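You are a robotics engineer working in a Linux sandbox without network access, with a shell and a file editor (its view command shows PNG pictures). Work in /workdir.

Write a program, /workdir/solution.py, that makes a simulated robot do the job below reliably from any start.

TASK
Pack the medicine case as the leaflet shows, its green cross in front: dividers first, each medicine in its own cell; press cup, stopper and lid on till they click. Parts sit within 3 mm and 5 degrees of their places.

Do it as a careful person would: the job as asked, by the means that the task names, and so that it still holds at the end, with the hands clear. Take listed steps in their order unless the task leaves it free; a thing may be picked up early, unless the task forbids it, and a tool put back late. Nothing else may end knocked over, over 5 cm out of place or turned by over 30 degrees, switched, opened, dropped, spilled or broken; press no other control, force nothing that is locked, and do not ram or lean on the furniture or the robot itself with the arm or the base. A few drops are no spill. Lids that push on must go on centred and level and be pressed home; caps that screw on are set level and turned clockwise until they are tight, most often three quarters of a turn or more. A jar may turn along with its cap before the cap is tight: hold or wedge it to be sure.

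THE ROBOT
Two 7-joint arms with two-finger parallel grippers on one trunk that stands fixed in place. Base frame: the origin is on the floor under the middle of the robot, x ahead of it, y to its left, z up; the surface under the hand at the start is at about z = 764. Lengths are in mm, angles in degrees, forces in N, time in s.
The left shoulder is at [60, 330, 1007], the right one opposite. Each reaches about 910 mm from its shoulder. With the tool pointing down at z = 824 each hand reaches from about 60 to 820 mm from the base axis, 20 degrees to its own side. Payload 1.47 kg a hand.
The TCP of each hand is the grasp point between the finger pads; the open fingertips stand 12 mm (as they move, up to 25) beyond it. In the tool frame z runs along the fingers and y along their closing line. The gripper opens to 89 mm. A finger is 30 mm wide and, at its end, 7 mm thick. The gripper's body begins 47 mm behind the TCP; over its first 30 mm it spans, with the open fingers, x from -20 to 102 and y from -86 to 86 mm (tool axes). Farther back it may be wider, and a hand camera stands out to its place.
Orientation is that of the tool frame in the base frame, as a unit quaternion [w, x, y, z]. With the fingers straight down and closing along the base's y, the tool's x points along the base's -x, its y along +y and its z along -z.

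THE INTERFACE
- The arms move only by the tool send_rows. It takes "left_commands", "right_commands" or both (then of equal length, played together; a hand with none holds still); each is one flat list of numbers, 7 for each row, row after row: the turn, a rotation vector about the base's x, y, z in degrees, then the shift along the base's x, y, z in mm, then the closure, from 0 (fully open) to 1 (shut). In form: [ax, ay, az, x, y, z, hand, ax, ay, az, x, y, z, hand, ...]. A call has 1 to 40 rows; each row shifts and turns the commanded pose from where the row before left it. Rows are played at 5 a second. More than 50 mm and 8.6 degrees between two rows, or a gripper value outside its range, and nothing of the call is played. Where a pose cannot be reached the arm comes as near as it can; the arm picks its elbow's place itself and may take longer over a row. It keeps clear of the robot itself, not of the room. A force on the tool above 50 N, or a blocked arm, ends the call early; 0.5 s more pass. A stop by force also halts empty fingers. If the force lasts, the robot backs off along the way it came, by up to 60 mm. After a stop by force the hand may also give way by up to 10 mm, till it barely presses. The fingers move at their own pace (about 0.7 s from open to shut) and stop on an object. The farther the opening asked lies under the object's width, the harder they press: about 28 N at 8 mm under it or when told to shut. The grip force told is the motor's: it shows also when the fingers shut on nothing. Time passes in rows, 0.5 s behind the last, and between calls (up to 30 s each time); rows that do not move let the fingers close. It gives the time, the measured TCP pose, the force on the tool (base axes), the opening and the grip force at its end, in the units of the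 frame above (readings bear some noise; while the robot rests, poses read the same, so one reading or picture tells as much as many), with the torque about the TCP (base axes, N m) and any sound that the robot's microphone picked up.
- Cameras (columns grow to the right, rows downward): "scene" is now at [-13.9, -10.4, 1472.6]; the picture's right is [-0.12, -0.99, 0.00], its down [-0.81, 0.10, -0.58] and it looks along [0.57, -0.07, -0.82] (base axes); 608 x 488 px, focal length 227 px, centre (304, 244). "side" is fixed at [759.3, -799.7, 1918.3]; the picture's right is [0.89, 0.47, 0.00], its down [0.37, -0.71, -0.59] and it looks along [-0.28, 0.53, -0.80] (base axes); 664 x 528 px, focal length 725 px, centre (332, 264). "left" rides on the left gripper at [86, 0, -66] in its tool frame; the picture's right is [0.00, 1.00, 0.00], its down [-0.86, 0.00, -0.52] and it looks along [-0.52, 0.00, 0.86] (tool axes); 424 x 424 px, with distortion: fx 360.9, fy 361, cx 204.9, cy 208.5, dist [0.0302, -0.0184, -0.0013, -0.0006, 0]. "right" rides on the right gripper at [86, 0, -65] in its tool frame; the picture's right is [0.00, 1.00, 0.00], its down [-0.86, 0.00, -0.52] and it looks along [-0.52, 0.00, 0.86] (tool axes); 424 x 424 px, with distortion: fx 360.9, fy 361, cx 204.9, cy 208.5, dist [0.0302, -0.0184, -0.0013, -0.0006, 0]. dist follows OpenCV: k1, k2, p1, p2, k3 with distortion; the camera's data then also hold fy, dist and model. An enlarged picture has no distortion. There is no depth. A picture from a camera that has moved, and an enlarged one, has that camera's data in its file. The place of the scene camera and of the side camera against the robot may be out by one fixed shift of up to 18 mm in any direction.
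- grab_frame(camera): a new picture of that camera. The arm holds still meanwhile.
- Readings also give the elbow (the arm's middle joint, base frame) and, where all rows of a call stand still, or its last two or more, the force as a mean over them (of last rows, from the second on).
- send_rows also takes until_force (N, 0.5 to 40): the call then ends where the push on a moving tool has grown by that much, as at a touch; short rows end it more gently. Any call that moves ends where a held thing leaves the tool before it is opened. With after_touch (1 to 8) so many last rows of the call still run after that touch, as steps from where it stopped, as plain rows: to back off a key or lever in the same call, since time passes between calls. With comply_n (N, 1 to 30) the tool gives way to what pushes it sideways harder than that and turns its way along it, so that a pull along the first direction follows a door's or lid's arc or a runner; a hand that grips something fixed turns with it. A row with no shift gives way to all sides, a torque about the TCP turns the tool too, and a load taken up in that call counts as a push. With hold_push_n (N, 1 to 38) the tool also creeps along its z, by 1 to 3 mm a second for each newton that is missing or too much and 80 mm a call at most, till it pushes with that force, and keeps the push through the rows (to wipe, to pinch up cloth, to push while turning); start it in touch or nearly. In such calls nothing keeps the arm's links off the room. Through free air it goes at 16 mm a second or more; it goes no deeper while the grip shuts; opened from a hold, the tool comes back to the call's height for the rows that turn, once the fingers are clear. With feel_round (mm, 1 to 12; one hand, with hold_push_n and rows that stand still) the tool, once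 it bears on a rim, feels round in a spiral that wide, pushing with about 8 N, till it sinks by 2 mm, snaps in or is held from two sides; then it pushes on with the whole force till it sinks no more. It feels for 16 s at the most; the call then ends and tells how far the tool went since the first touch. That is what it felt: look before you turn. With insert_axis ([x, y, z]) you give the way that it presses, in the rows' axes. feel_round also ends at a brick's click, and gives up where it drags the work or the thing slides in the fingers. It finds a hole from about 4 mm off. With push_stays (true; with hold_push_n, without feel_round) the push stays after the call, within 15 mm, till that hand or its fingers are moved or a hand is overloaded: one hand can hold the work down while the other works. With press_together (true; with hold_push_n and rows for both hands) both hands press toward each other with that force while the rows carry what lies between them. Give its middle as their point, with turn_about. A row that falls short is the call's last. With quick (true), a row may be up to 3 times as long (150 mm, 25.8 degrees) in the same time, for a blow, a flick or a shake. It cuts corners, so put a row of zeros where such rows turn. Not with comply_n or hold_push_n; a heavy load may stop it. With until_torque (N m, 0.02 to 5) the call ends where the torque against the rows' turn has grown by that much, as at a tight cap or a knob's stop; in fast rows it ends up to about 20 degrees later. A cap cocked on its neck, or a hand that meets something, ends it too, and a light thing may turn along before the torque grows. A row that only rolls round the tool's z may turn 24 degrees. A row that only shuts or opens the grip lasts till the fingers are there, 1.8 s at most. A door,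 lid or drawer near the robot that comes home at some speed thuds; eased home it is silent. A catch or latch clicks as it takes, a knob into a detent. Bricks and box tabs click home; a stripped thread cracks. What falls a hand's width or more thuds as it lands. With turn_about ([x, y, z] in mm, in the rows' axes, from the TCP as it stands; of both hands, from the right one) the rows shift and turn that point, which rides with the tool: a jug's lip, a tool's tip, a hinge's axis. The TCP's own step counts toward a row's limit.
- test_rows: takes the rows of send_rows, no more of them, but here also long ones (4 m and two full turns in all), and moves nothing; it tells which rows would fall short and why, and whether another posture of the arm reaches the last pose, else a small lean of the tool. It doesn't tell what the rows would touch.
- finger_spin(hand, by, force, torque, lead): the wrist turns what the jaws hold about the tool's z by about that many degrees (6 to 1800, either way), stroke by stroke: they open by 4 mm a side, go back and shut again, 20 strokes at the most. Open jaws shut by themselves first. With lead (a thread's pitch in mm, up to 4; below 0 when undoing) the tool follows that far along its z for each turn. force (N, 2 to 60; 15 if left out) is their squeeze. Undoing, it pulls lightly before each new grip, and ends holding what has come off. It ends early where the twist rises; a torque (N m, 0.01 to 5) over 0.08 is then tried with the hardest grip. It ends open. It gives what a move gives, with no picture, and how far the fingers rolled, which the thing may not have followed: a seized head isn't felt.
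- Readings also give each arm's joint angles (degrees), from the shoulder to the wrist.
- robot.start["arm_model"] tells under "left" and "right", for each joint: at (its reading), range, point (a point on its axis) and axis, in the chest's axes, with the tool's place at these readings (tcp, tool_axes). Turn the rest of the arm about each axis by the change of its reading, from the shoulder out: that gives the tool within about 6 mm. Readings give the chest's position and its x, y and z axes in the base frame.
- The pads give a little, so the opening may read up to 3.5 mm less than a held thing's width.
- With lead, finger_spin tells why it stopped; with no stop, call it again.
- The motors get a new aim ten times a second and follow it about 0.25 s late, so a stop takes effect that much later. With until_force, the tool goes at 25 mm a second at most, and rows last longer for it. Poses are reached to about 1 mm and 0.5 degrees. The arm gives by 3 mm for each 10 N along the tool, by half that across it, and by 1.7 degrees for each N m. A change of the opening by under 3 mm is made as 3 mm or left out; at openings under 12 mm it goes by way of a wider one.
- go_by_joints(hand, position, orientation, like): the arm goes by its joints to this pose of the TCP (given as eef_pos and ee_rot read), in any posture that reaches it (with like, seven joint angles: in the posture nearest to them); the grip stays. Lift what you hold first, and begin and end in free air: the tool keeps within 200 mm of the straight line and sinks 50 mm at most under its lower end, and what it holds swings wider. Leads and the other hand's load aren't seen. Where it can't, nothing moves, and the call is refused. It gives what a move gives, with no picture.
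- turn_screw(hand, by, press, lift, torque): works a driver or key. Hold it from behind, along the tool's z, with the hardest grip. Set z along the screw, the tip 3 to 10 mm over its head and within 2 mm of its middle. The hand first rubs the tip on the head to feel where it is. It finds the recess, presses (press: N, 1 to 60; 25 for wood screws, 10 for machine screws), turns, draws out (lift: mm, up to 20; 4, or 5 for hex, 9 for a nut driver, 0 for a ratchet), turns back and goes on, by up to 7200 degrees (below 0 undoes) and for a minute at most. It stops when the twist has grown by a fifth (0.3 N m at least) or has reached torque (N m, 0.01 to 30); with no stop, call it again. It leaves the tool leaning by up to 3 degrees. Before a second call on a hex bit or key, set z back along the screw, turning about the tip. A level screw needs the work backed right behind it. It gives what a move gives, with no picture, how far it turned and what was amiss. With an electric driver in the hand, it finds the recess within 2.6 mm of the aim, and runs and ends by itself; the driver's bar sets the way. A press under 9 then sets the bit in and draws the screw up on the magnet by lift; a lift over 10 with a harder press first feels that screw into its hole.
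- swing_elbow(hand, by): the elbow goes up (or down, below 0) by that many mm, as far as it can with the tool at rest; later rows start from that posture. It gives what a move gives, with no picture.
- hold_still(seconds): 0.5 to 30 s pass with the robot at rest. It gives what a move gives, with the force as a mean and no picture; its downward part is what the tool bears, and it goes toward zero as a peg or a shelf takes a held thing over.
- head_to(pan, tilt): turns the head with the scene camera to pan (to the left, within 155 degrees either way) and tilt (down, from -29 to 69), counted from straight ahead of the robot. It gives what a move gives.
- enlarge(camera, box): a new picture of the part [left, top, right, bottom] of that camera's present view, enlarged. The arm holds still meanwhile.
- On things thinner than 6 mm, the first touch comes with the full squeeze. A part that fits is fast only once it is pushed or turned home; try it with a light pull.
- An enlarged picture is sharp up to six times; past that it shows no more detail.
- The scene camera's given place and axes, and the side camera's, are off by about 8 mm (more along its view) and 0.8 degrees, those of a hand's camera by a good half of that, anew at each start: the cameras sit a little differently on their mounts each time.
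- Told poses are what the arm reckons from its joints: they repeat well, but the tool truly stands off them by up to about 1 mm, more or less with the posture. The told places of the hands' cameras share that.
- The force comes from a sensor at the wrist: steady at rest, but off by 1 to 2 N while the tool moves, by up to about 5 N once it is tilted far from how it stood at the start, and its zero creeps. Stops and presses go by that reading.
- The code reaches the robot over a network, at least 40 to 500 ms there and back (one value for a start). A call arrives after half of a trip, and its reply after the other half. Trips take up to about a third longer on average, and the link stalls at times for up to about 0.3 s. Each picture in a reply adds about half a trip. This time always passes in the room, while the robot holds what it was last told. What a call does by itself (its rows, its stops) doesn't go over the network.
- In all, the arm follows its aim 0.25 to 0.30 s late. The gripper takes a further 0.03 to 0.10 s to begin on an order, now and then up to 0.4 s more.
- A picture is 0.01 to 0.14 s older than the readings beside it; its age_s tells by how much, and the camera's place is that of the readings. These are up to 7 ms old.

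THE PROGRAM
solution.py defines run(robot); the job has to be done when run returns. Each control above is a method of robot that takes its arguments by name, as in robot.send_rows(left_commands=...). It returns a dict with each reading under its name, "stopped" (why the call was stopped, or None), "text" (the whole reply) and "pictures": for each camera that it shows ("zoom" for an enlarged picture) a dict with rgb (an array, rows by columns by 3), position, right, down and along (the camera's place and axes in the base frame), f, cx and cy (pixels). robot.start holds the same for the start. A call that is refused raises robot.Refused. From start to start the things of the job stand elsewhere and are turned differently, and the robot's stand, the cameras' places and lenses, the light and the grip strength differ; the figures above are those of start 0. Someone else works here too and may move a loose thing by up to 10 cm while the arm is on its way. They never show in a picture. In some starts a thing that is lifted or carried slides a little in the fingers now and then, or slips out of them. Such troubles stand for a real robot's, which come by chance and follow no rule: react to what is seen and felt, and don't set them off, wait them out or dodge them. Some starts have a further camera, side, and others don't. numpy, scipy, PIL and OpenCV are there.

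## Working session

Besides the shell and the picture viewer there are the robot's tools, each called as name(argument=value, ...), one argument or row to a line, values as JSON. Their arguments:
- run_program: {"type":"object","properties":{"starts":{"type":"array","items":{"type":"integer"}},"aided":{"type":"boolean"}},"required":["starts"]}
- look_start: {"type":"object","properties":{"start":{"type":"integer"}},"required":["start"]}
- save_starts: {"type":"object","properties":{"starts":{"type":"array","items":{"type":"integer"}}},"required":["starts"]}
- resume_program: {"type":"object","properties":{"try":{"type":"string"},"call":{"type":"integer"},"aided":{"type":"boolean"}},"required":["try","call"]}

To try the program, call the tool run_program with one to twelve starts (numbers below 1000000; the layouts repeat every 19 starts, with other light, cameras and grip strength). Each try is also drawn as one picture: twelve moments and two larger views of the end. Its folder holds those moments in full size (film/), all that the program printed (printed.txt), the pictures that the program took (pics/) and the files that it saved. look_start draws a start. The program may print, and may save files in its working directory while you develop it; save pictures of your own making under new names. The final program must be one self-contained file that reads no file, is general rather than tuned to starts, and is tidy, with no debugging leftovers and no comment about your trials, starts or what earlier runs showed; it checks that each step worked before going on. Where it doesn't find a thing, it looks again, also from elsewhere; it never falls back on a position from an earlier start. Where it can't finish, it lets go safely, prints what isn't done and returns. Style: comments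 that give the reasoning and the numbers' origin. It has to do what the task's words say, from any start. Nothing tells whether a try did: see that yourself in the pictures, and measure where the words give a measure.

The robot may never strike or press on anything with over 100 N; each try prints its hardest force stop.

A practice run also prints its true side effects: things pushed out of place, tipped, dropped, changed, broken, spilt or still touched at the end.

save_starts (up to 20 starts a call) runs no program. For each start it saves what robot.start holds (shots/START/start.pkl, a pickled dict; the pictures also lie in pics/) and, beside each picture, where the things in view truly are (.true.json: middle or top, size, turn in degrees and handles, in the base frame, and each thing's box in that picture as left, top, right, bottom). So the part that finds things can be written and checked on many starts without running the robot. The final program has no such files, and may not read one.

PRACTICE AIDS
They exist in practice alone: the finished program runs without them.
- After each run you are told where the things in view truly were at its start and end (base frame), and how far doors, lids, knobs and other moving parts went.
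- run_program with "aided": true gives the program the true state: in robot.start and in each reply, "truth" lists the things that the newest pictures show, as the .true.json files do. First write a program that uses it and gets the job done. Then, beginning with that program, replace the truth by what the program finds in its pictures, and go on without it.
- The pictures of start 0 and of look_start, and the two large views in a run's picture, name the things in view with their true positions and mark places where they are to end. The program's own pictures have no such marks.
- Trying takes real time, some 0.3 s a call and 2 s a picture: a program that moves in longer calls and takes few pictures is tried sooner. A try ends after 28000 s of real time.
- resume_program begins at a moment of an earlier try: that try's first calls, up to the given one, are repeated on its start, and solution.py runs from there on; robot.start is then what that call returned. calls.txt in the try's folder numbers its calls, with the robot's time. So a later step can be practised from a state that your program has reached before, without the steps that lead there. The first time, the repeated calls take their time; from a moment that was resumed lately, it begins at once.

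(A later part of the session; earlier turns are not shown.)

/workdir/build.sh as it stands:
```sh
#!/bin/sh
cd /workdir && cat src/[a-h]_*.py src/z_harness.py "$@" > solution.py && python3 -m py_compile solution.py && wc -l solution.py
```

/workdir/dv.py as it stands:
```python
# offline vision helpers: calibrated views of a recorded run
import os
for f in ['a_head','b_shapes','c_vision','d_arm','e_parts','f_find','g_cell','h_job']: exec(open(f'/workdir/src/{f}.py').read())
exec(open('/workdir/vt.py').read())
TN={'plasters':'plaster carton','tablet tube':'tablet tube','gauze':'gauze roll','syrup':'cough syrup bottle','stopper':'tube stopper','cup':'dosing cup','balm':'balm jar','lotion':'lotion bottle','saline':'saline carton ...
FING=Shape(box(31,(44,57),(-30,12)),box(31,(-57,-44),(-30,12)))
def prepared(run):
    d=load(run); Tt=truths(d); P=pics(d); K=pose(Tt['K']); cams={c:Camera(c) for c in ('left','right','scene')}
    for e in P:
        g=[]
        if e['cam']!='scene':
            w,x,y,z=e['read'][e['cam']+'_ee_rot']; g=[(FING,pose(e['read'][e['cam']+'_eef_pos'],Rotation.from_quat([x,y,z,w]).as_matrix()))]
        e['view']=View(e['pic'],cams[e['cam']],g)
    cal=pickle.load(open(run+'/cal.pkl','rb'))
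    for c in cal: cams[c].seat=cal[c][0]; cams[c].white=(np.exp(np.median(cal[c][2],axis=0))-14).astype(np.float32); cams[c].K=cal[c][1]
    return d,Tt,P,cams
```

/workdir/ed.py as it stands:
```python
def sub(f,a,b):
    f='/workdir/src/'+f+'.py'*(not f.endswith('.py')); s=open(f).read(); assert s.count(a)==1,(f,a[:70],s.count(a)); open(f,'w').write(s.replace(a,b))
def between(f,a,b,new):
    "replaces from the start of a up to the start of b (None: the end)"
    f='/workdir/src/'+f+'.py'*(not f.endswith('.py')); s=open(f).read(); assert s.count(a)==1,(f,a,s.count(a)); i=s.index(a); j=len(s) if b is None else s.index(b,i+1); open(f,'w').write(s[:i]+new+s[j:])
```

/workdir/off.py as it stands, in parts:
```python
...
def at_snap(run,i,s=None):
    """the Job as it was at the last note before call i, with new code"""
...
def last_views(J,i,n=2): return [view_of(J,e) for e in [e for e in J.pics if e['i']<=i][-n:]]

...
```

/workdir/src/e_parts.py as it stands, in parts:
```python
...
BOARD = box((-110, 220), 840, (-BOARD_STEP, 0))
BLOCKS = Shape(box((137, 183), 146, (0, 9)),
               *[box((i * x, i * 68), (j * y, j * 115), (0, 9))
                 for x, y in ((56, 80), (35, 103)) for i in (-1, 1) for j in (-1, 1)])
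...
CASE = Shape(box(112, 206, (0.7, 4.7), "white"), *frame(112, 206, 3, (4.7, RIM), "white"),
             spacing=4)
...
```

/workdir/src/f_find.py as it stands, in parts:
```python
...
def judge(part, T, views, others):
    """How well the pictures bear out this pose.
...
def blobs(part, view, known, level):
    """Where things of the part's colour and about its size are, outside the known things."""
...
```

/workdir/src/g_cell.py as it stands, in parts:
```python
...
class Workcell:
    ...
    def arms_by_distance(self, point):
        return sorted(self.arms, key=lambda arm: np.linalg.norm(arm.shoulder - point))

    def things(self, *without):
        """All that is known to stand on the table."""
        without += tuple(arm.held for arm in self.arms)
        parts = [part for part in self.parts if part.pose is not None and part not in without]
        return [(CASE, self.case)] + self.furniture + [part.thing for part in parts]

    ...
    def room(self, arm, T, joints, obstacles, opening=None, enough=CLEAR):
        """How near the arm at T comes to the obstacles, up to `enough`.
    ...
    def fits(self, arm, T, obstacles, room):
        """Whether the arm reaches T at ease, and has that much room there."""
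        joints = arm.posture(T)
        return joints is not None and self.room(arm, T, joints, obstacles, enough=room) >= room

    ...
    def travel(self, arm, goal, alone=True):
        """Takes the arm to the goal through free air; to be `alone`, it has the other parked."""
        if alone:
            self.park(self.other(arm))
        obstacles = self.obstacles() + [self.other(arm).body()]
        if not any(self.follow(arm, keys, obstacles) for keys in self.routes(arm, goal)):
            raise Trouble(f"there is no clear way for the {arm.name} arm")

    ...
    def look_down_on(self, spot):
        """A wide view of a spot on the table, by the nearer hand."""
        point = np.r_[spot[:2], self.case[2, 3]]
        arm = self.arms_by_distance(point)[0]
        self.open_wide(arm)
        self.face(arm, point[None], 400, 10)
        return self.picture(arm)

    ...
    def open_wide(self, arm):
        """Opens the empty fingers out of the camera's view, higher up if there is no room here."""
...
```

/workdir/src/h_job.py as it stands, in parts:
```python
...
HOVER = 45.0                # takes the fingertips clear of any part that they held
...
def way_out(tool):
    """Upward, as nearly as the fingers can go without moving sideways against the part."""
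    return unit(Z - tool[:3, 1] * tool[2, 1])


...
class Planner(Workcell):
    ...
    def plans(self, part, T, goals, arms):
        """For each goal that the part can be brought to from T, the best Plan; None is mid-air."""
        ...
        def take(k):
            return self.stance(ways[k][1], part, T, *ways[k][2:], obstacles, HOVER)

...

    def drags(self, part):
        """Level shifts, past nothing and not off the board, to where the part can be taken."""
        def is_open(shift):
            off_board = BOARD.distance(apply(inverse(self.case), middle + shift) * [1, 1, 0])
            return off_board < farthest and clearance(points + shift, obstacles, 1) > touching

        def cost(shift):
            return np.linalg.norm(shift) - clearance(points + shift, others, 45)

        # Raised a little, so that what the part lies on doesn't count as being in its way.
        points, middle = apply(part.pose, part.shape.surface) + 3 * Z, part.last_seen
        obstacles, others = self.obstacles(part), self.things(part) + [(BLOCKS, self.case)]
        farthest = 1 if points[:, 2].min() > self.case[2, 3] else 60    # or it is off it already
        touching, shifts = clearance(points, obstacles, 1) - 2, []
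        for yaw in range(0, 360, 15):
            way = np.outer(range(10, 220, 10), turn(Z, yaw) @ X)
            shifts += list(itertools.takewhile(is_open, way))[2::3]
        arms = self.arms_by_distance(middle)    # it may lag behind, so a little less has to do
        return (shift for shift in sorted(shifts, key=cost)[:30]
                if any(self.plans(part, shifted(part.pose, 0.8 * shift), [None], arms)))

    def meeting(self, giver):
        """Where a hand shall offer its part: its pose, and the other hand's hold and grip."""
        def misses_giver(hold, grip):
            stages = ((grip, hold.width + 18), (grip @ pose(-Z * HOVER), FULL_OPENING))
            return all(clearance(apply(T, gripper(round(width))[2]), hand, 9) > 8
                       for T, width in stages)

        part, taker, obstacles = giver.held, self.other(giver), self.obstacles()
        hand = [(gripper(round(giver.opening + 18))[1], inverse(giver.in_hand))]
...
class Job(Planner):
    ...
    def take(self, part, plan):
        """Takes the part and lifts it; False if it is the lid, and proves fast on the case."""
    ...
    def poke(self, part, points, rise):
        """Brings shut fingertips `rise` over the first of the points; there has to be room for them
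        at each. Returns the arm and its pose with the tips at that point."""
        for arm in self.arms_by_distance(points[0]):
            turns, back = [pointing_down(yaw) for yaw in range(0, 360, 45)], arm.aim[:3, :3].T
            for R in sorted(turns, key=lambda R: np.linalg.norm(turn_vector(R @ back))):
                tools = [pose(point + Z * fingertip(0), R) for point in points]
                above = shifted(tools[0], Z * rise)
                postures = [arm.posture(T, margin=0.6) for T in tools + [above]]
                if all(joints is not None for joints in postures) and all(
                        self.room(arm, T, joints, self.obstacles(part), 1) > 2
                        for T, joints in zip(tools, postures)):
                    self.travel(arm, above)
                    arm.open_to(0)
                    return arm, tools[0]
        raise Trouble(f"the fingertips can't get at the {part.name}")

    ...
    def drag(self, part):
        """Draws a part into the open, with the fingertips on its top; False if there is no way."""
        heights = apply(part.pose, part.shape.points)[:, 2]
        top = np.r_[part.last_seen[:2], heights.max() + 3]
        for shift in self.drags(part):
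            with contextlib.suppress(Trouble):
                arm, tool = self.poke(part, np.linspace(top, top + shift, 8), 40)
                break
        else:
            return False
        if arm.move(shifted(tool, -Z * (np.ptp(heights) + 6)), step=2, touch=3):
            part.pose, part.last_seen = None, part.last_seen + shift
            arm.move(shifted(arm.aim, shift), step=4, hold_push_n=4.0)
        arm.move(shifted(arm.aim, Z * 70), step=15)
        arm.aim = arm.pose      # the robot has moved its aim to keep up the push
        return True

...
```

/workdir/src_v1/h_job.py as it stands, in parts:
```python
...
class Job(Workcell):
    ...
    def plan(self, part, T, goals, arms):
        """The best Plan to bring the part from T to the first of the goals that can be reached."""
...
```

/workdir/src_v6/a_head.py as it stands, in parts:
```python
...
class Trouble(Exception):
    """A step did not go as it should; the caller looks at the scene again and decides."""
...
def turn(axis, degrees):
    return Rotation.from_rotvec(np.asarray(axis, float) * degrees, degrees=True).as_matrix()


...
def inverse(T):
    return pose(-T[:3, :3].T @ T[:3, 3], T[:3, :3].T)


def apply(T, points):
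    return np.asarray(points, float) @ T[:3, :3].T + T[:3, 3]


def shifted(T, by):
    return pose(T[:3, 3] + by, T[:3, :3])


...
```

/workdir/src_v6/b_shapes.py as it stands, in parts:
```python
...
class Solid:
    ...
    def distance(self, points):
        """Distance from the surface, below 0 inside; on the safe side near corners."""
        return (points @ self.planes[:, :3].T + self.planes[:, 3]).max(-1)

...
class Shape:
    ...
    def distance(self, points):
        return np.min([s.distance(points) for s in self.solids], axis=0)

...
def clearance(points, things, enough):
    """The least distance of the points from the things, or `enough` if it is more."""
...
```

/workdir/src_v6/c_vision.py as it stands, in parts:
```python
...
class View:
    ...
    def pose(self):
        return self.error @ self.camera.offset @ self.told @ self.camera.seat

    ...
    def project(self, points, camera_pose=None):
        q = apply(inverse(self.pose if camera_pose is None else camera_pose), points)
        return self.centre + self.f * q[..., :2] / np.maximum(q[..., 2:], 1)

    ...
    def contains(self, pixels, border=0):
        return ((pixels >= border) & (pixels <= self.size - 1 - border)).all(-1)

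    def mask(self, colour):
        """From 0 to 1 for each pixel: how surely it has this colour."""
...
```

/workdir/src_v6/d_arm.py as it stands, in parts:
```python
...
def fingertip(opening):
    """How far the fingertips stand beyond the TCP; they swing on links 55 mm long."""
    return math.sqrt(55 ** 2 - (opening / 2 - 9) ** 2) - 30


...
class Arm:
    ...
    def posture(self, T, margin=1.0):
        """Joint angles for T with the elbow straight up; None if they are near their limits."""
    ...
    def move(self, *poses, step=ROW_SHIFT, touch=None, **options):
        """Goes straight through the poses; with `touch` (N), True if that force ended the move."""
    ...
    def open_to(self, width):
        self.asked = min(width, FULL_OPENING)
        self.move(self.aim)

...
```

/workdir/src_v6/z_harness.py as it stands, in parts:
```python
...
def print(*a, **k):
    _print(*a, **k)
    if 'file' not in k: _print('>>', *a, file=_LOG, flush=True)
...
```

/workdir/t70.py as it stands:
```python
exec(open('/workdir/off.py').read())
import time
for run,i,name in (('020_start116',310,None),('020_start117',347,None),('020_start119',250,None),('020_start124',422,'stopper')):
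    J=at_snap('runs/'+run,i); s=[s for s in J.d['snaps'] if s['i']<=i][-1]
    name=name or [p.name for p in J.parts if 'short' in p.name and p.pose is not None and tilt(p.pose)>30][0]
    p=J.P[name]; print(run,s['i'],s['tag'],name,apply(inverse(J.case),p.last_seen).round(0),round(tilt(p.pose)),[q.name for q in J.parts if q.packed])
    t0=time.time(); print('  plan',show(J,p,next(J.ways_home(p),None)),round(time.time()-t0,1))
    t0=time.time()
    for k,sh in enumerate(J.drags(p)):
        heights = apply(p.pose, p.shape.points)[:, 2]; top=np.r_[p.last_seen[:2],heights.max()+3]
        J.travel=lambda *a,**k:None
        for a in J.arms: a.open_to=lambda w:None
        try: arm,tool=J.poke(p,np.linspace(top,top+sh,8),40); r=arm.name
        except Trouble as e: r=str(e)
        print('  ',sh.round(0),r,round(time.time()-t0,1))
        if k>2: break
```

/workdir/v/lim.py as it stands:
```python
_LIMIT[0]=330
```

```bash
cd /workdir && cat > /tmp/e4.py <<'EOF'
import sys; sys.path.insert(0,'/workdir')
from ed import *
between('h_job','    def drags(self, part):','    def meeting','''    def drags(self, part):
        """Clear, level shifts of the part; first those that end where it can be taken."""
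        def is_open(shift):
            off_board = BOARD.distance(apply(inverse(self.case), middle + shift) * [1, 1, 0])
            return off_board < farthest and clearance(points + shift, obstacles, 1) > touching

        def cost(shift):
            tried = sum(np.linalg.norm((middle + shift - T[:3, 3])[:2]) < 25 for T in part.tried)
            return np.linalg.norm(shift) - clearance(points + shift, others, 45) + 200 * tried

        # Raised a little, so that what the part lies on doesn't count as being in its way.
        points, middle = apply(part.pose, part.shape.surface) + 3 * Z, part.last_seen
        obstacles, others = self.obstacles(part), self.things(part) + [(BLOCKS, self.case)]
        farthest = 1 if points[:, 2].min() > self.case[2, 3] else 60    # it is on the table then
        touching, shifts = clearance(points, obstacles, 1) - 3, []
        for yaw in range(0, 360, 10):
            way = np.outer(range(10, 220, 10), turn(Z, yaw) @ X)
            shifts += list(itertools.takewhile(is_open, way))[2::3]
        arms, shifts = self.arms_by_distance(middle), sorted(shifts, key=cost)[:36]
        for shift in shifts:    # the part may lag behind, so a little less has to do
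            if any(self.plans(part, shifted(part.pose, 0.8 * shift), [None], arms)):
                yield shift
        yield from shifts

''')
sub('h_job','''        if arm.move(shifted(tool, -Z * (np.ptp(heights) + 6)), step=2, touch=3):
            part.pose, part.last_seen = None, part.last_seen + shift
            arm.move(shifted(arm.aim, shift), step=4, hold_push_n=4.0)
''','''        part.tried.append(shifted(tool, shift))
        if arm.move(shifted(tool, -Z * (np.ptp(heights) + 6)), step=2, touch=3):
            part.pose, part.last_seen = None, part.last_seen + shift
            # The rows that stand still give the push a second to build up.
            arm.move(*[arm.aim] * 5, shifted(arm.aim, shift), step=3, hold_push_n=5.0)
''')
between('h_job','                tools = [pose(point + Z * fingertip(0), R) for point in points]','        raise Trouble(f"the fingertips can\'t get at','''                tools = [pose(point + Z * fingertip(0), R) for point in [over, *points]]
                postures = [arm.posture(T, margin=0.6) for T in tools]
                if all(joints is not None for joints in postures) and all(
                        self.room(arm, T, joints, self.obstacles(part), 1) > 2
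                        for T, joints in zip(tools, postures)):
                    arm.open_to(0)
                    self.travel(arm, tools[0])
                    return arm, tools[1]
''')
sub('h_job','''        for arm in self.arms_by_distance(points[0]):
            turns, back''','''        over = points[0] + Z * rise
        for arm in self.arms_by_distance(over):
            turns, back''')
sub('h_job','''        self.open_wide(arm)
        self.travel(arm, shifted(tool, way_out(tool) * HOVER))
''','''        hover = shifted(tool, way_out(tool) * HOVER)
        self.open_wide(arm)
        if not self.fits(arm, hover, self.obstacles(), 6):
            arm.open_to(plan.take.opening)
        self.travel(arm, hover)
''')
EOF
python3 /tmp/e4.py && ./build.sh && OMP_NUM_THREADS=1 python3 t70.py 2>&1 | cut -c1-150; cat > t76.py <<'EOF'
exec(open('/workdir/off.py').read())
ims=[]
J=at_snap('runs/021_start118',69); V=last_views(J,69,10); T=pose([428,-283,772]); p=J.P['tablet tube']
for v in V:
    px=v.project(apply(T,p.shape.middle))
    if v.contains(px,5):
        u,w=px.astype(int); im=cv2.copyMakeBorder(np.hstack([v.rgb,]).astype(np.uint8),70,70,70,70,0)[w:w+140,u:u+140]
        m=cv2.copyMakeBorder((v.mask('orange')*255).astype(np.uint8),70,70,70,70,0)[w:w+140,u:u+140]
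        ims.append(cv2.resize(np.vstack([im,np.dstack([m]*3)]),None,fx=2,fy=2))
        print(judge(p,T,[v],J.things(p))[1:], [b.round(0) for b in blobs(p,v,[t for t in J.things() if t[0] is not CASE],772+23)])
cv2.imwrite('v/a.png',np.hstack(ims)[...,::-1])
EOF
OMP_NUM_THREADS=1 python3 t76.py
```

```text
2422 solution.py
020_start116 310 off short divider 3 short divider 3 [ -5. 143.   3.] 90 ['long divider', 'short divider 1', 'short divider 2']
  plan NONE 0.3
   [-90.   0.   0.] left 1.5
   [-89.  16.   0.] left 1.7
   [150.   0.   0.] the fingertips can't get at the short divider 3 1.9
   [-30.  -5.   0.] left 2.1
020_start117 347 off short divider 2 short divider 2 [-24. 139.   2.] 89 ['long divider', 'short divider 1', 'short divider 3']
  plan NONE 0.1
   [-60.   0.   0.] left 0.2
   [-59.  10.   0.] left 0.4
   [-59. -10.   0.] left 0.5
   [89. 16.  0.] left 0.6
020_start119 250 off short divider 3 short divider 3 [-18. 126.   7.] 75 ['long divider', 'short divider 1', 'short divider 2']
  plan NONE 0.1
   [-28.  10.   0.] left 0.9
   [28. 10.  0.] left 1.2
   [-30.   5.   0.] left 1.5
   [-30.   0.   0.] left 1.8
020_start124 422 off stopper stopper [ 76. -63.  11.] 180 ['long divider', 'short divider 1', 'short divider 2', 'short divider 3', 'plasters', 'table
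  plan NONE 42.8
   [ 0. 30.  0.] right 18.3
   [ 0. 60.  0.] right 123.6
   [ 0. 90.  0.] right 155.7
   [  0. 120.   0.] right 163.7
(0.36837000989892615, 0.26557695865631104, 1.0) []
(0.3676219741580615, 0.10051701962947845, 0.994962215423584) []
(0.4211364384977147, 0.20358648896217346, 1.0) []
(0.42820704399883175, 0.5955144762992859, 0.9948868155479431) [array([ 418., -273.,  795.])]
```

View /workdir/v/a.png

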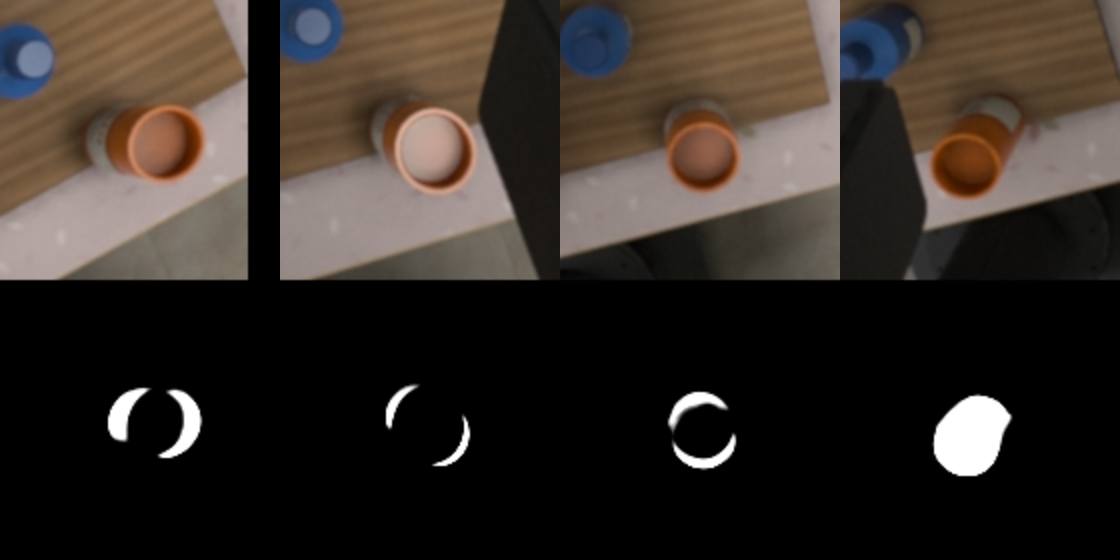

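```bash
cd /workdir && echo '_LIMIT[0] = 3200' > /tmp/lim.py && ./build.sh /tmp/lim.py
```

```text
2423 solution.py
```

run_program(
  starts=[125,126,127,128,129,130,131,132,133,134,135,136],
  aided=true,
)

```text
start 125: the program ran to its end; ended at 1220 s after 624 calls; force stops 0; side effects: none; picture: runs/022_start125/film.png
truly, at the start (base frame, mm): long divider middle [535.0, 300.0, 789.0], turned -90.0 degrees; short divider middle [370.0, 220.0, 789.0], turned -90.0 degrees; short divider middle [415.0, 220.0, 789.0], turned -90.0 degrees; short divider middle [460.0, 220.0, 789.0], turned -90.0 degrees; cough syrup bottle middle [588.0, -399.0, 809.0], turned -179.0 degrees; gauze roll middle [331.0, -174.0, 803.0], turned -59.0 degrees; tablet tube middle [492.0, -328.0, 801.0], turned 94.0 degrees; plaster carton middle [331.0, -82.0, 804.0], turned 82.0 degrees; eye drop bottle middle [403.0, -395.0, 805.0], turned 179.0 degrees; saline carton middle [497.0, -227.0, 804.0], turned -77.0 degrees; lotion bottle middle [395.0, -138.0, 810.0], turned 9.0 degrees; balm jar middle [425.0, -236.0, 802.0], turned 34.0 degrees; dosing cup middle [578.0, -169.0, 782.0], turned 83.0 degrees; tube stopper middle [699.0, -238.0, 774.0], turned -45.0 degrees; case lid middle [585.0, 10.0, 814.0], turned -90.0 degrees; medicine case middle [430.0, 10.0, 792.0], turned -90.0 degrees
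truly, at the end (base frame, mm): long divider middle [431.0, 9.0, 793.0], turned -90.0 degrees; short divider middle [431.0, 59.0, 793.0], turned 180.0 degrees; short divider middle [431.0, 9.0, 793.0], turned 180.0 degrees; short divider middle [431.0, -42.0, 793.0], turned 180.0 degrees; cough syrup bottle middle [458.0, 86.0, 813.0], turned 136.0 degrees; gauze roll middle [458.0, 33.0, 807.0], turned 64.0 degrees; tablet tube middle [459.0, -16.0, 805.0], turned 34.0 degrees; plaster carton middle [458.0, -67.0, 808.0], turned 90.0 degrees; eye drop bottle middle [404.0, 85.0, 809.0], turned 148.0 degrees; saline carton middle [404.0, 35.0, 808.0], turned -90.0 degrees; lotion bottle middle [404.0, -16.0, 814.0], turned 9.0 degrees; balm jar middle [404.0, -67.0, 806.0], turned 130.0 degrees; dosing cup middle [458.0, 86.0, 843.0], turned 88.0 degrees; tube stopper middle [459.0, -16.0, 836.0], turned -97.0 degrees; case lid middle [431.0, 9.0, 847.0], turned -90.0 degrees
truly, parts that move: right tool box catch turns from 0 (shut) to 100 (open) degrees: 0 at the start, 0 to 0 on the way, 0 at the end
balm: the right arm stopped: stopped (right hand): the held thing left the tool; the commanded pose is now the measured one
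The case is packed and shut.
wall 3111 s, cpu 216 s, 624 calls, 185 pictures

start 126: the program ran to its end; ended at 1003 s after 629 calls; force stops 0; side effects: none; picture: runs/022_start126/film.png
truly, at the start (base frame, mm): long divider middle [685.0, 200.0, 789.0], turned -90.0 degrees; short divider middle [520.0, 120.0, 789.0], turned -90.0 degrees; short divider middle [565.0, 120.0, 789.0], turned -90.0 degrees; short divider middle [610.0, 120.0, 789.0], turned -90.0 degrees; cough syrup bottle middle [477.0, -460.0, 809.0], turned 12.0 degrees; gauze roll middle [493.0, -381.0, 803.0], turned -1.0 degrees; tablet tube middle [635.0, -395.0, 801.0], turned -90.0 degrees; plaster carton middle [483.0, -184.0, 804.0], turned -179.0 degrees; eye drop bottle middle [621.0, -467.0, 805.0], turned 40.0 degrees; saline carton middle [652.0, -331.0, 804.0], turned -180.0 degrees; lotion bottle middle [597.0, -265.0, 810.0], turned 175.0 degrees; balm jar middle [487.0, -276.0, 802.0], turned 175.0 degrees; dosing cup middle [786.0, -212.0, 782.0], turned 151.0 degrees; tube stopper middle [689.0, -261.0, 782.0], turned -115.0 degrees; case lid middle [738.0, -65.0, 814.0], turned -96.0 degrees; medicine case middle [580.0, -90.0, 792.0], turned -90.0 degrees
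truly, at the end (base frame, mm): long divider middle [581.0, -90.0, 793.0], turned -90.0 degrees; short divider middle [582.0, -39.0, 793.0], turned 180.0 degrees; short divider middle [582.0, -90.0, 793.0], turned 180.0 degrees; short divider middle [581.0, -141.0, 793.0], turned 180.0 degrees; cough syrup bottle middle [609.0, -12.0, 813.0], turned -33.0 degrees; gauze roll middle [609.0, -64.0, 807.0], turned -55.0 degrees; tablet tube middle [609.0, -114.0, 805.0], turned -103.0 degrees; plaster carton middle [608.0, -166.0, 808.0], turned -89.0 degrees; eye drop bottle middle [555.0, -13.0, 809.0], turned -13.0 degrees; saline carton middle [554.0, -63.0, 808.0], turned -89.0 degrees; lotion bottle middle [554.0, -116.0, 814.0], turned -178.0 degrees; balm jar middle [554.0, -166.0, 806.0], turned 174.0 degrees; dosing cup middle [609.0, -12.0, 843.0], turned 117.0 degrees; tube stopper middle [609.0, -114.0, 836.0], turned -175.0 degrees; case lid middle [581.0, -90.0, 847.0], turned -90.0 degrees
truly, parts that move: right tool box catch turns from 0 (shut) to 100 (open) degrees: 0 at the start, 0 to 0 on the way, 0 at the end
The case is packed and shut.
wall 2509 s, cpu 195 s, 629 calls, 169 pictures

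start 127: the program ran to its end; ended at 1089 s after 633 calls; force stops 0; side effects: none; picture: runs/022_start127/film.png
truly, at the start (base frame, mm): long divider middle [585.0, 250.0, 789.0], turned -90.0 degrees; short divider middle [420.0, 170.0, 789.0], turned -90.0 degrees; short divider middle [465.0, 170.0, 789.0], turned -90.0 degrees; short divider middle [510.0, 170.0, 789.0], turned -90.0 degrees; cough syrup bottle middle [462.0, -335.0, 809.0], turned 54.0 degrees; gauze roll middle [382.0, -306.0, 803.0], turned -14.0 degrees; tablet tube middle [529.0, -197.0, 801.0], turned 135.0 degrees; plaster carton middle [390.0, -364.0, 804.0], turned -119.0 degrees; eye drop bottle middle [385.0, -177.0, 805.0], turned -65.0 degrees; saline carton middle [461.0, -248.0, 804.0], turned 2.0 degrees; lotion bottle middle [480.0, -421.0, 810.0], turned 112.0 degrees; balm jar middle [448.0, -188.0, 802.0], turned -107.0 degrees; dosing cup middle [594.0, -213.0, 782.0], turned -97.0 degrees; tube stopper middle [767.0, -368.0, 774.0], turned 41.0 degrees; case lid middle [635.0, -40.0, 814.0], turned -90.0 degrees; medicine case middle [480.0, -40.0, 792.0], turned -90.0 degrees
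truly, at the end (base frame, mm): long divider middle [481.0, -40.0, 793.0], turned -90.0 degrees; short divider middle [481.0, -40.0, 793.0], turned 180.0 degrees; short divider middle [481.0, 11.0, 793.0], turned -180.0 degrees; short divider middle [481.0, -90.0, 793.0], turned 180.0 degrees; cough syrup bottle middle [509.0, 37.0, 813.0], turned 7.0 degrees; gauze roll middle [509.0, -14.0, 807.0], turned -74.0 degrees; tablet tube middle [509.0, -65.0, 805.0], turned 81.0 degrees; plaster carton middle [509.0, -116.0, 808.0], turned -89.0 degrees; eye drop bottle middle [454.0, 37.0, 809.0], turned -99.0 degrees; saline carton middle [454.0, -14.0, 808.0], turned 91.0 degrees; lotion bottle middle [454.0, -65.0, 814.0], turned 126.0 degrees; balm jar middle [454.0, -116.0, 806.0], turned -55.0 degrees; dosing cup middle [509.0, 37.0, 843.0], turned -91.0 degrees; tube stopper middle [509.0, -65.0, 836.0], turned -15.0 degrees; case lid middle [481.0, -40.0, 847.0], turned -90.0 degrees
truly, parts that move: right tool box catch turns from 0 (shut) to 100 (open) degrees: 0 at the start, 0 to 0 on the way, 0 at the end
short divider 1: the short divider 1 does not go in
lotion: the lotion is not where it was
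The case is packed and shut.
wall 2724 s, cpu 211 s, 633 calls, 185 pictures

start 128: the program ran to its end; ended at 1334 s after 748 calls; force stops 0; side effects: none; picture: runs/022_start128/film.png
truly, at the start (base frame, mm): long divider middle [685.0, 250.0, 789.0], turned -90.0 degrees; short divider middle [520.0, 170.0, 789.0], turned -90.0 degrees; short divider middle [565.0, 170.0, 789.0], turned -90.0 degrees; short divider middle [610.0, 170.0, 789.0], turned -90.0 degrees; cough syrup bottle middle [476.0, -283.0, 809.0], turned 140.0 degrees; gauze roll middle [562.0, -179.0, 803.0], turned -110.0 degrees; tablet tube middle [591.0, -419.0, 801.0], turned 121.0 degrees; plaster carton middle [552.0, -238.0, 804.0], turned 80.0 degrees; eye drop bottle middle [424.0, -352.0, 781.0], turned 86.0 degrees; saline carton middle [453.0, -130.0, 801.0], turned -97.0 degrees; lotion bottle middle [472.0, -436.0, 810.0], turned -106.0 degrees; balm jar middle [549.0, -347.0, 802.0], turned 60.0 degrees; dosing cup middle [808.0, -290.0, 779.0], turned -132.0 degrees; tube stopper middle [765.0, -190.0, 782.0], turned 21.0 degrees; case lid middle [735.0, -40.0, 814.0], turned -90.0 degrees; medicine case middle [580.0, -40.0, 792.0], turned -90.0 degrees
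truly, at the end (base frame, mm): long divider middle [581.0, -39.0, 793.0], turned -90.0 degrees; short divider middle [581.0, 11.0, 793.0], turned -180.0 degrees; short divider middle [581.0, -40.0, 793.0], turned -180.0 degrees; short divider middle [581.0, -90.0, 793.0], turned -180.0 degrees; cough syrup bottle middle [608.0, 37.0, 813.0], turned 91.0 degrees; gauze roll middle [608.0, -15.0, 807.0], turned -172.0 degrees; tablet tube middle [608.0, -65.0, 805.0], turned 75.0 degrees; plaster carton middle [609.0, -116.0, 808.0], turned 90.0 degrees; eye drop bottle middle [554.0, 36.0, 809.0], turned -147.0 degrees; saline carton middle [554.0, -13.0, 808.0], turned -90.0 degrees; lotion bottle middle [554.0, -64.0, 814.0], turned -94.0 degrees; balm jar middle [555.0, -116.0, 806.0], turned 63.0 degrees; dosing cup middle [608.0, 37.0, 843.0], turned -132.0 degrees; tube stopper middle [608.0, -65.0, 836.0], turned -88.0 degrees; case lid middle [581.0, -39.0, 847.0], turned -90.0 degrees
truly, parts that move: right tool box catch turns from 0 (shut) to 100 (open) degrees: 0 at the start, 0 to 0 on the way, 0 at the end
gauze: the gauze is not where it was
lid: the right arm stopped: stopped in row 4 (right hand): the held thing left the tool; the commanded pose is now the measured one
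The case is packed and shut.
wall 3392 s, cpu 284 s, 748 calls, 207 pictures

start 129: the program ran to its end; ended at 997 s after 618 calls; force stops 0; side effects: none; picture: runs/022_start129/film.png
truly, at the start (base frame, mm): long divider middle [735.0, 350.0, 789.0], turned -90.0 degrees; short divider middle [570.0, 270.0, 789.0], turned -90.0 degrees; short divider middle [615.0, 270.0, 789.0], turned -90.0 degrees; short divider middle [660.0, 270.0, 789.0], turned -90.0 degrees; cough syrup bottle middle [528.0, -244.0, 809.0], turned -99.0 degrees; gauze roll middle [620.0, -159.0, 803.0], turned 104.0 degrees; tablet tube middle [706.0, -231.0, 801.0], turned -178.0 degrees; plaster carton middle [678.0, -125.0, 804.0], turned -21.0 degrees; eye drop bottle middle [527.0, -344.0, 805.0], turned -152.0 degrees; saline carton middle [678.0, -339.0, 804.0], turned 165.0 degrees; lotion bottle middle [610.0, -244.0, 810.0], turned -30.0 degrees; balm jar middle [529.0, -150.0, 802.0], turned -174.0 degrees; dosing cup middle [840.0, -112.0, 782.0], turned -12.0 degrees; tube stopper middle [798.0, -166.0, 782.0], turned 30.0 degrees; case lid middle [785.0, 60.0, 814.0], turned -90.0 degrees; medicine case middle [630.0, 60.0, 792.0], turned -90.0 degrees
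truly, at the end (base frame, mm): long divider middle [630.0, 60.0, 793.0], turned -90.0 degrees; short divider middle [630.0, 61.0, 793.0], turned 180.0 degrees; short divider middle [629.0, 111.0, 793.0], turned 180.0 degrees; short divider middle [630.0, 10.0, 793.0], turned 180.0 degrees; cough syrup bottle middle [658.0, 137.0, 813.0], turned -18.0 degrees; gauze roll middle [657.0, 85.0, 807.0], turned 166.0 degrees; tablet tube middle [656.0, 34.0, 805.0], turned -117.0 degrees; plaster carton middle [657.0, -16.0, 808.0], turned -91.0 degrees; eye drop bottle middle [603.0, 137.0, 809.0], turned -96.0 degrees; saline carton middle [602.0, 86.0, 808.0], turned -91.0 degrees; lotion bottle middle [603.0, 34.0, 814.0], turned -22.0 degrees; balm jar middle [603.0, -17.0, 806.0], turned -167.0 degrees; dosing cup middle [658.0, 137.0, 843.0], turned -31.0 degrees; tube stopper middle [656.0, 34.0, 836.0], turned 85.0 degrees; case lid middle [629.0, 61.0, 848.0], turned -90.0 degrees
truly, parts that move: right tool box catch turns from 0 (shut) to 100 (open) degrees: 0 at the start, 0 to 0 on the way, 0 at the end
The case is packed and shut.
wall 2528 s, cpu 213 s, 618 calls, 169 pictures

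start 130: the program ran to its end; ended at 1221 s after 654 calls; force stops 0; side effects: none; picture: runs/022_start130/film.png
truly, at the start (base frame, mm): long divider middle [735.0, 300.0, 789.0], turned -90.0 degrees; short divider middle [570.0, 220.0, 789.0], turned -90.0 degrees; short divider middle [615.0, 220.0, 789.0], turned -90.0 degrees; short divider middle [660.0, 220.0, 789.0], turned -90.0 degrees; cough syrup bottle middle [605.0, -310.0, 809.0], turned -128.0 degrees; gauze roll middle [628.0, -164.0, 803.0], turned 86.0 degrees; tablet tube middle [526.0, -261.0, 801.0], turned -135.0 degrees; plaster carton middle [685.0, -225.0, 804.0], turned 0.0 degrees; eye drop bottle middle [607.0, -247.0, 805.0], turned 110.0 degrees; saline carton middle [685.0, -155.0, 804.0], turned 0.0 degrees; lotion bottle middle [564.0, -473.0, 784.0], turned -3.0 degrees; balm jar middle [539.0, -193.0, 802.0], turned -54.0 degrees; dosing cup middle [828.0, -151.0, 782.0], turned 164.0 degrees; tube stopper middle [748.0, -263.0, 782.0], turned 100.0 degrees; case lid middle [785.0, 10.0, 814.0], turned -90.0 degrees; medicine case middle [630.0, 10.0, 792.0], turned -90.0 degrees
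truly, at the end (base frame, mm): long divider middle [629.0, 9.0, 793.0], turned -89.0 degrees; short divider middle [629.0, 9.0, 793.0], turned -179.0 degrees; short divider middle [629.0, 60.0, 793.0], turned -179.0 degrees; short divider middle [630.0, -42.0, 793.0], turned -179.0 degrees; cough syrup bottle middle [656.0, 85.0, 813.0], turned -34.0 degrees; gauze roll middle [657.0, 34.0, 807.0], turned 153.0 degrees; tablet tube middle [656.0, -16.0, 805.0], turned 172.0 degrees; plaster carton middle [658.0, -66.0, 808.0], turned 89.0 degrees; eye drop bottle middle [602.0, 86.0, 809.0], turned 156.0 degrees; saline carton middle [602.0, 34.0, 808.0], turned 90.0 degrees; lotion bottle middle [603.0, -16.0, 814.0], turned 79.0 degrees; balm jar middle [604.0, -67.0, 806.0], turned -53.0 degrees; dosing cup middle [656.0, 85.0, 843.0], turned 150.0 degrees; tube stopper middle [656.0, -16.0, 836.0], turned 160.0 degrees; case lid middle [629.0, 9.0, 847.0], turned -89.0 degrees
truly, parts that move: right tool box catch turns from 0 (shut) to 100 (open) degrees: 0 at the start, 0 to 0 on the way, 0 at the end
The case is packed and shut.
wall 3028 s, cpu 205 s, 654 calls, 178 pictures

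start 131: the program ran to its end; ended at 1053 s after 646 calls; force stops 0; side effects: none; picture: runs/022_start131/film.png
truly, at the start (base frame, mm): long divider middle [635.0, 350.0, 789.0], turned -90.0 degrees; short divider middle [470.0, 270.0, 789.0], turned -90.0 degrees; short divider middle [515.0, 270.0, 789.0], turned -90.0 degrees; short divider middle [560.0, 270.0, 789.0], turned -90.0 degrees; cough syrup bottle middle [600.0, -352.0, 809.0], turned 72.0 degrees; gauze roll middle [429.0, -289.0, 803.0], turned 62.0 degrees; tablet tube middle [555.0, -282.0, 801.0], turned 136.0 degrees; plaster carton middle [405.0, -89.0, 801.0], turned 127.0 degrees; eye drop bottle middle [494.0, -92.0, 805.0], turned -95.0 degrees; saline carton middle [503.0, -156.0, 804.0], turned -98.0 degrees; lotion bottle middle [526.0, -417.0, 784.0], turned 178.0 degrees; balm jar middle [435.0, -164.0, 802.0], turned 51.0 degrees; dosing cup middle [749.0, -239.0, 782.0], turned 16.0 degrees; tube stopper middle [723.0, -147.0, 782.0], turned 77.0 degrees; case lid middle [685.0, 60.0, 814.0], turned -90.0 degrees; medicine case middle [530.0, 60.0, 792.0], turned -90.0 degrees
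truly, at the end (base frame, mm): long divider middle [532.0, 59.0, 793.0], turned -90.0 degrees; short divider middle [532.0, 59.0, 793.0], turned -180.0 degrees; short divider middle [532.0, 110.0, 793.0], turned -180.0 degrees; short divider middle [532.0, 8.0, 793.0], turned 180.0 degrees; cough syrup bottle middle [560.0, 136.0, 813.0], turned 141.0 degrees; gauze roll middle [560.0, 84.0, 807.0], turned 12.0 degrees; tablet tube middle [559.0, 34.0, 805.0], turned 76.0 degrees; plaster carton middle [558.0, -18.0, 808.0], turned 91.0 degrees; eye drop bottle middle [505.0, 136.0, 809.0], turned -134.0 degrees; saline carton middle [505.0, 85.0, 808.0], turned 90.0 degrees; lotion bottle middle [504.0, 36.0, 814.0], turned -116.0 degrees; balm jar middle [505.0, -17.0, 806.0], turned 62.0 degrees; dosing cup middle [560.0, 136.0, 843.0], turned 17.0 degrees; tube stopper middle [559.0, 34.0, 836.0], turned 19.0 degrees; case lid middle [532.0, 59.0, 847.0], turned -90.0 degrees
truly, parts that move: right tool box catch turns from 0 (shut) to 100 (open) degrees: 0 at the start, 0 to 0 on the way, 0 at the end
saline: the right arm stopped: stopped in row 4 (right hand): the held thing left the tool; the commanded pose is now the measured one
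The case is packed and shut.
wall 2562 s, cpu 215 s, 646 calls, 182 pictures

start 132: the program ran to its end; ended at 1161 s after 609 calls; force stops 0; side effects: none; picture: runs/022_start132/film.png
truly, at the start (base frame, mm): long divider middle [685.0, 200.0, 789.0], turned -90.0 degrees; short divider middle [520.0, 120.0, 789.0], turned -90.0 degrees; short divider middle [565.0, 120.0, 789.0], turned -90.0 degrees; short divider middle [610.0, 120.0, 789.0], turned -90.0 degrees; cough syrup bottle middle [644.0, -500.0, 809.0], turned -52.0 degrees; gauze roll middle [514.0, -230.0, 803.0], turned -124.0 degrees; tablet tube middle [635.0, -395.0, 801.0], turned -90.0 degrees; plaster carton middle [607.0, -316.0, 804.0], turned 70.0 degrees; eye drop bottle middle [517.0, -393.0, 805.0], turned -155.0 degrees; saline carton middle [575.0, -262.0, 804.0], turned 83.0 degrees; lotion bottle middle [557.0, -494.0, 810.0], turned -143.0 degrees; balm jar middle [515.0, -324.0, 802.0], turned -54.0 degrees; dosing cup middle [783.0, -294.0, 782.0], turned 19.0 degrees; tube stopper middle [768.0, -435.0, 782.0], turned 115.0 degrees; case lid middle [735.0, -90.0, 814.0], turned -90.0 degrees; medicine case middle [580.0, -90.0, 792.0], turned -90.0 degrees
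truly, at the end (base frame, mm): long divider middle [581.0, -90.0, 793.0], turned -90.0 degrees; short divider middle [581.0, -89.0, 793.0], turned -180.0 degrees; short divider middle [581.0, -39.0, 793.0], turned 180.0 degrees; short divider middle [581.0, -140.0, 793.0], turned -180.0 degrees; cough syrup bottle middle [609.0, -13.0, 813.0], turned -97.0 degrees; gauze roll middle [608.0, -64.0, 807.0], turned 176.0 degrees; tablet tube middle [610.0, -116.0, 805.0], turned -146.0 degrees; plaster carton middle [609.0, -167.0, 808.0], turned 91.0 degrees; eye drop bottle middle [554.0, -13.0, 809.0], turned 171.0 degrees; saline carton middle [554.0, -64.0, 808.0], turned 90.0 degrees; lotion bottle middle [554.0, -116.0, 814.0], turned -128.0 degrees; balm jar middle [553.0, -166.0, 806.0], turned -54.0 degrees; dosing cup middle [609.0, -13.0, 843.0], turned 18.0 degrees; tube stopper middle [610.0, -116.0, 836.0], turned 70.0 degrees; case lid middle [581.0, -89.0, 847.0], turned -90.0 degrees
truly, parts that move: right tool box catch turns from 0 (shut) to 100 (open) degrees: 0 at the start, 0 to 0 on the way, 0 at the end
The case is packed and shut.
wall 2765 s, cpu 192 s, 609 calls, 169 pictures

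start 133: the program ran to its end; ended at 1397 s after 802 calls; force stops 0; side effects: none; picture: runs/022_start133/film.png
truly, at the start (base frame, mm): long divider middle [535.0, 300.0, 789.0], turned -90.0 degrees; short divider middle [370.0, 220.0, 789.0], turned -90.0 degrees; short divider middle [415.0, 220.0, 789.0], turned -90.0 degrees; short divider middle [460.0, 220.0, 789.0], turned -90.0 degrees; cough syrup bottle middle [435.0, -334.0, 809.0], turned 59.0 degrees; gauze roll middle [329.0, -218.0, 803.0], turned 16.0 degrees; tablet tube middle [271.0, -287.0, 782.0], turned -90.0 degrees; plaster carton middle [398.0, -154.0, 804.0], turned -71.0 degrees; eye drop bottle middle [339.0, -108.0, 805.0], turned -80.0 degrees; saline carton middle [503.0, -386.0, 804.0], turned -167.0 degrees; lotion bottle middle [363.0, -474.0, 784.0], turned 180.0 degrees; balm jar middle [429.0, -223.0, 802.0], turned -107.0 degrees; dosing cup middle [736.0, -257.0, 774.0], turned 136.0 degrees; tube stopper middle [552.0, -282.0, 782.0], turned 141.0 degrees; case lid middle [585.0, 10.0, 814.0], turned -90.0 degrees; medicine case middle [430.0, 10.0, 792.0], turned -90.0 degrees
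truly, at the end (base frame, mm): long divider middle [432.0, 9.0, 793.0], turned -90.0 degrees; short divider middle [432.0, 59.0, 793.0], turned 180.0 degrees; short divider middle [432.0, 9.0, 793.0], turned 180.0 degrees; short divider middle [431.0, -42.0, 793.0], turned 180.0 degrees; cough syrup bottle middle [460.0, 86.0, 813.0], turned -2.0 degrees; gauze roll middle [459.0, 33.0, 807.0], turned 138.0 degrees; tablet tube middle [459.0, -16.0, 805.0], turned 31.0 degrees; plaster carton middle [459.0, -67.0, 808.0], turned -91.0 degrees; eye drop bottle middle [405.0, 85.0, 809.0], turned -120.0 degrees; saline carton middle [405.0, 35.0, 808.0], turned -90.0 degrees; lotion bottle middle [404.0, -17.0, 814.0], turned -176.0 degrees; balm jar middle [404.0, -67.0, 806.0], turned -98.0 degrees; dosing cup middle [460.0, 86.0, 843.0], turned -163.0 degrees; tube stopper middle [459.0, -16.0, 836.0], turned 93.0 degrees; case lid middle [432.0, 9.0, 847.0], turned -90.0 degrees
truly, parts that move: right tool box catch turns from 0 (shut) to 100 (open) degrees: 0 at the start, 0 to 0 on the way, 0 at the end
short divider 2: the short divider 2 does not go in
lotion: the right arm stopped: stopped in row 3 (right hand): the held thing left the tool; the commanded pose is now the measured one
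The case is packed and shut.
wall 3392 s, cpu 311 s, 802 calls, 222 pictures

start 134: the program ran to its end; ended at 1295 s after 687 calls; force stops 0; side effects: none; picture: runs/022_start134/film.png
truly, at the start (base frame, mm): long divider middle [585.0, 200.0, 789.0], turned -90.0 degrees; short divider middle [420.0, 120.0, 789.0], turned -90.0 degrees; short divider middle [465.0, 120.0, 789.0], turned -90.0 degrees; short divider middle [510.0, 120.0, 789.0], turned -90.0 degrees; cough syrup bottle middle [501.0, -508.0, 809.0], turned 83.0 degrees; gauze roll middle [376.0, -309.0, 803.0], turned 67.0 degrees; tablet tube middle [374.0, -184.0, 801.0], turned 54.0 degrees; plaster carton middle [380.0, -505.0, 804.0], turned -43.0 degrees; eye drop bottle middle [654.0, -492.0, 805.0], turned 142.0 degrees; saline carton middle [356.0, -385.0, 801.0], turned 63.0 degrees; lotion bottle middle [531.0, -431.0, 810.0], turned 2.0 degrees; balm jar middle [538.0, -245.0, 802.0], turned 8.0 degrees; dosing cup middle [601.0, -294.0, 782.0], turned 26.0 degrees; tube stopper middle [708.0, -242.0, 779.0], turned -36.0 degrees; case lid middle [635.0, -90.0, 814.0], turned -90.0 degrees; medicine case middle [480.0, -90.0, 792.0], turned -90.0 degrees
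truly, at the end (base frame, mm): long divider middle [482.0, -89.0, 793.0], turned 90.0 degrees; short divider middle [482.0, -38.0, 793.0], turned 180.0 degrees; short divider middle [482.0, -89.0, 793.0], turned 0.0 degrees; short divider middle [482.0, -140.0, 793.0], turned 180.0 degrees; cough syrup bottle middle [510.0, -13.0, 813.0], turned 37.0 degrees; gauze roll middle [509.0, -64.0, 807.0], turned -176.0 degrees; tablet tube middle [509.0, -114.0, 805.0], turned 0.0 degrees; plaster carton middle [509.0, -164.0, 808.0], turned 90.0 degrees; eye drop bottle middle [455.0, -13.0, 809.0], turned 111.0 degrees; saline carton middle [454.0, -63.0, 808.0], turned 90.0 degrees; lotion bottle middle [455.0, -114.0, 814.0], turned 14.0 degrees; balm jar middle [454.0, -165.0, 806.0], turned 14.0 degrees; dosing cup middle [510.0, -13.0, 843.0], turned 30.0 degrees; tube stopper middle [509.0, -114.0, 836.0], turned -78.0 degrees; case lid middle [482.0, -89.0, 847.0], turned 90.0 degrees
truly, parts that move: right tool box catch turns from 0 (shut) to 100 (open) degrees: 0 at the start, 0 to 0 on the way, 0 at the end
short divider 2: the left arm stopped: stopped in row 4 (left hand): the held thing left the tool; the commanded pose is now the measured one
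lid: the right arm stopped: stopped in row 4 (right hand): the held thing left the tool; the commanded pose is now the measured one
The case is packed and shut.
wall 3075 s, cpu 250 s, 687 calls, 196 pictures

start 135: the program ran to its end; ended at 1171 s after 679 calls; force stops 0; side effects: none; picture: runs/022_start135/film.png
truly, at the start (base frame, mm): long divider middle [685.0, 200.0, 789.0], turned -90.0 degrees; short divider middle [520.0, 120.0, 789.0], turned -90.0 degrees; short divider middle [565.0, 120.0, 789.0], turned -90.0 degrees; short divider middle [610.0, 120.0, 789.0], turned -90.0 degrees; cough syrup bottle middle [646.0, -509.0, 809.0], turned -142.0 degrees; gauze roll middle [582.0, -305.0, 803.0], turned 138.0 degrees; tablet tube middle [481.0, -407.0, 801.0], turned -137.0 degrees; plaster carton middle [664.0, -333.0, 804.0], turned 134.0 degrees; eye drop bottle middle [475.0, -225.0, 805.0], turned 71.0 degrees; saline carton middle [613.0, -395.0, 804.0], turned -109.0 degrees; lotion bottle middle [645.0, -259.0, 810.0], turned 7.0 degrees; balm jar middle [513.0, -319.0, 802.0], turned -135.0 degrees; dosing cup middle [786.0, -337.0, 782.0], turned -23.0 degrees; tube stopper middle [795.0, -260.0, 782.0], turned -25.0 degrees; case lid middle [735.0, -90.0, 814.0], turned -90.0 degrees; medicine case middle [580.0, -90.0, 792.0], turned -90.0 degrees
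truly, at the end (base frame, mm): long divider middle [581.0, -87.0, 793.0], turned -90.0 degrees; short divider middle [581.0, -36.0, 793.0], turned -180.0 degrees; short divider middle [581.0, -87.0, 793.0], turned 180.0 degrees; short divider middle [581.0, -138.0, 793.0], turned 180.0 degrees; cough syrup bottle middle [607.0, -12.0, 813.0], turned -129.0 degrees; gauze roll middle [608.0, -62.0, 807.0], turned 83.0 degrees; tablet tube middle [609.0, -111.0, 805.0], turned -174.0 degrees; plaster carton middle [608.0, -163.0, 808.0], turned 90.0 degrees; eye drop bottle middle [554.0, -11.0, 809.0], turned 77.0 degrees; saline carton middle [554.0, -64.0, 808.0], turned -90.0 degrees; lotion bottle middle [554.0, -112.0, 814.0], turned 9.0 degrees; balm jar middle [554.0, -163.0, 806.0], turned -121.0 degrees; dosing cup middle [607.0, -12.0, 843.0], turned -29.0 degrees; tube stopper middle [609.0, -111.0, 836.0], turned -70.0 degrees; case lid middle [581.0, -87.0, 847.0], turned -90.0 degrees
truly, parts that move: right tool box catch turns from 0 (shut) to 100 (open) degrees: 0 at the start, 0 to 0 on the way, 0 at the end
The case is packed and shut.
wall 2888 s, cpu 225 s, 679 calls, 180 pictures

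start 136: the program ran to its end; ended at 1007 s after 633 calls; force stops 0; side effects: none; picture: runs/022_start136/film.png
truly, at the start (base frame, mm): long divider middle [685.0, 400.0, 789.0], turned -90.0 degrees; short divider middle [520.0, 320.0, 789.0], turned -90.0 degrees; short divider middle [565.0, 320.0, 789.0], turned -90.0 degrees; short divider middle [610.0, 320.0, 789.0], turned -90.0 degrees; cough syrup bottle middle [655.0, -183.0, 809.0], turned 166.0 degrees; gauze roll middle [479.0, -193.0, 803.0], turned -82.0 degrees; tablet tube middle [486.0, -22.0, 801.0], turned 127.0 degrees; plaster carton middle [500.0, -270.0, 804.0], turned 123.0 degrees; eye drop bottle middle [718.0, -295.0, 805.0], turned -169.0 degrees; saline carton middle [608.0, -278.0, 804.0], turned 42.0 degrees; lotion bottle middle [562.0, -146.0, 810.0], turned -16.0 degrees; balm jar middle [568.0, -61.0, 802.0], turned 0.0 degrees; dosing cup middle [796.0, -168.0, 782.0], turned 17.0 degrees; tube stopper middle [692.0, -92.0, 782.0], turned 166.0 degrees; case lid middle [735.0, 110.0, 814.0], turned -90.0 degrees; medicine case middle [580.0, 110.0, 792.0], turned -90.0 degrees
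truly, at the end (base frame, mm): long divider middle [581.0, 109.0, 793.0], turned -90.0 degrees; short divider middle [581.0, 159.0, 793.0], turned -180.0 degrees; short divider middle [581.0, 109.0, 793.0], turned 180.0 degrees; short divider middle [581.0, 58.0, 793.0], turned -180.0 degrees; cough syrup bottle middle [608.0, 186.0, 813.0], turned -119.0 degrees; gauze roll middle [609.0, 135.0, 807.0], turned -15.0 degrees; tablet tube middle [609.0, 84.0, 805.0], turned -148.0 degrees; plaster carton middle [608.0, 33.0, 808.0], turned 89.0 degrees; eye drop bottle middle [554.0, 185.0, 809.0], turned -108.0 degrees; saline carton middle [554.0, 135.0, 808.0], turned 90.0 degrees; lotion bottle middle [554.0, 84.0, 814.0], turned -14.0 degrees; balm jar middle [554.0, 33.0, 806.0], turned -1.0 degrees; dosing cup middle [608.0, 186.0, 843.0], turned 73.0 degrees; tube stopper middle [609.0, 84.0, 836.0], turned -132.0 degrees; case lid middle [581.0, 109.0, 847.0], turned -90.0 degrees; yellow t-shirt middle [562.0, -700.0, 786.0], its own corners (two of the hem, then the upper outer ends) [[511.0, -723.0, 767.0], [566.0, -694.0, 766.0], [594.0, -762.0, 765.0], [518.0, -585.0, 765.0]], the middle of its top edge [607.0, -665.0, 766.0], 22% lying open
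truly, parts that move: right tool box catch turns from 0 (shut) to 100 (open) degrees: 0 at the start, 0 to 0 on the way, 0 at the end
The case is packed and shut.
wall 2435 s, cpu 191 s, 633 calls, 169 pictures
```

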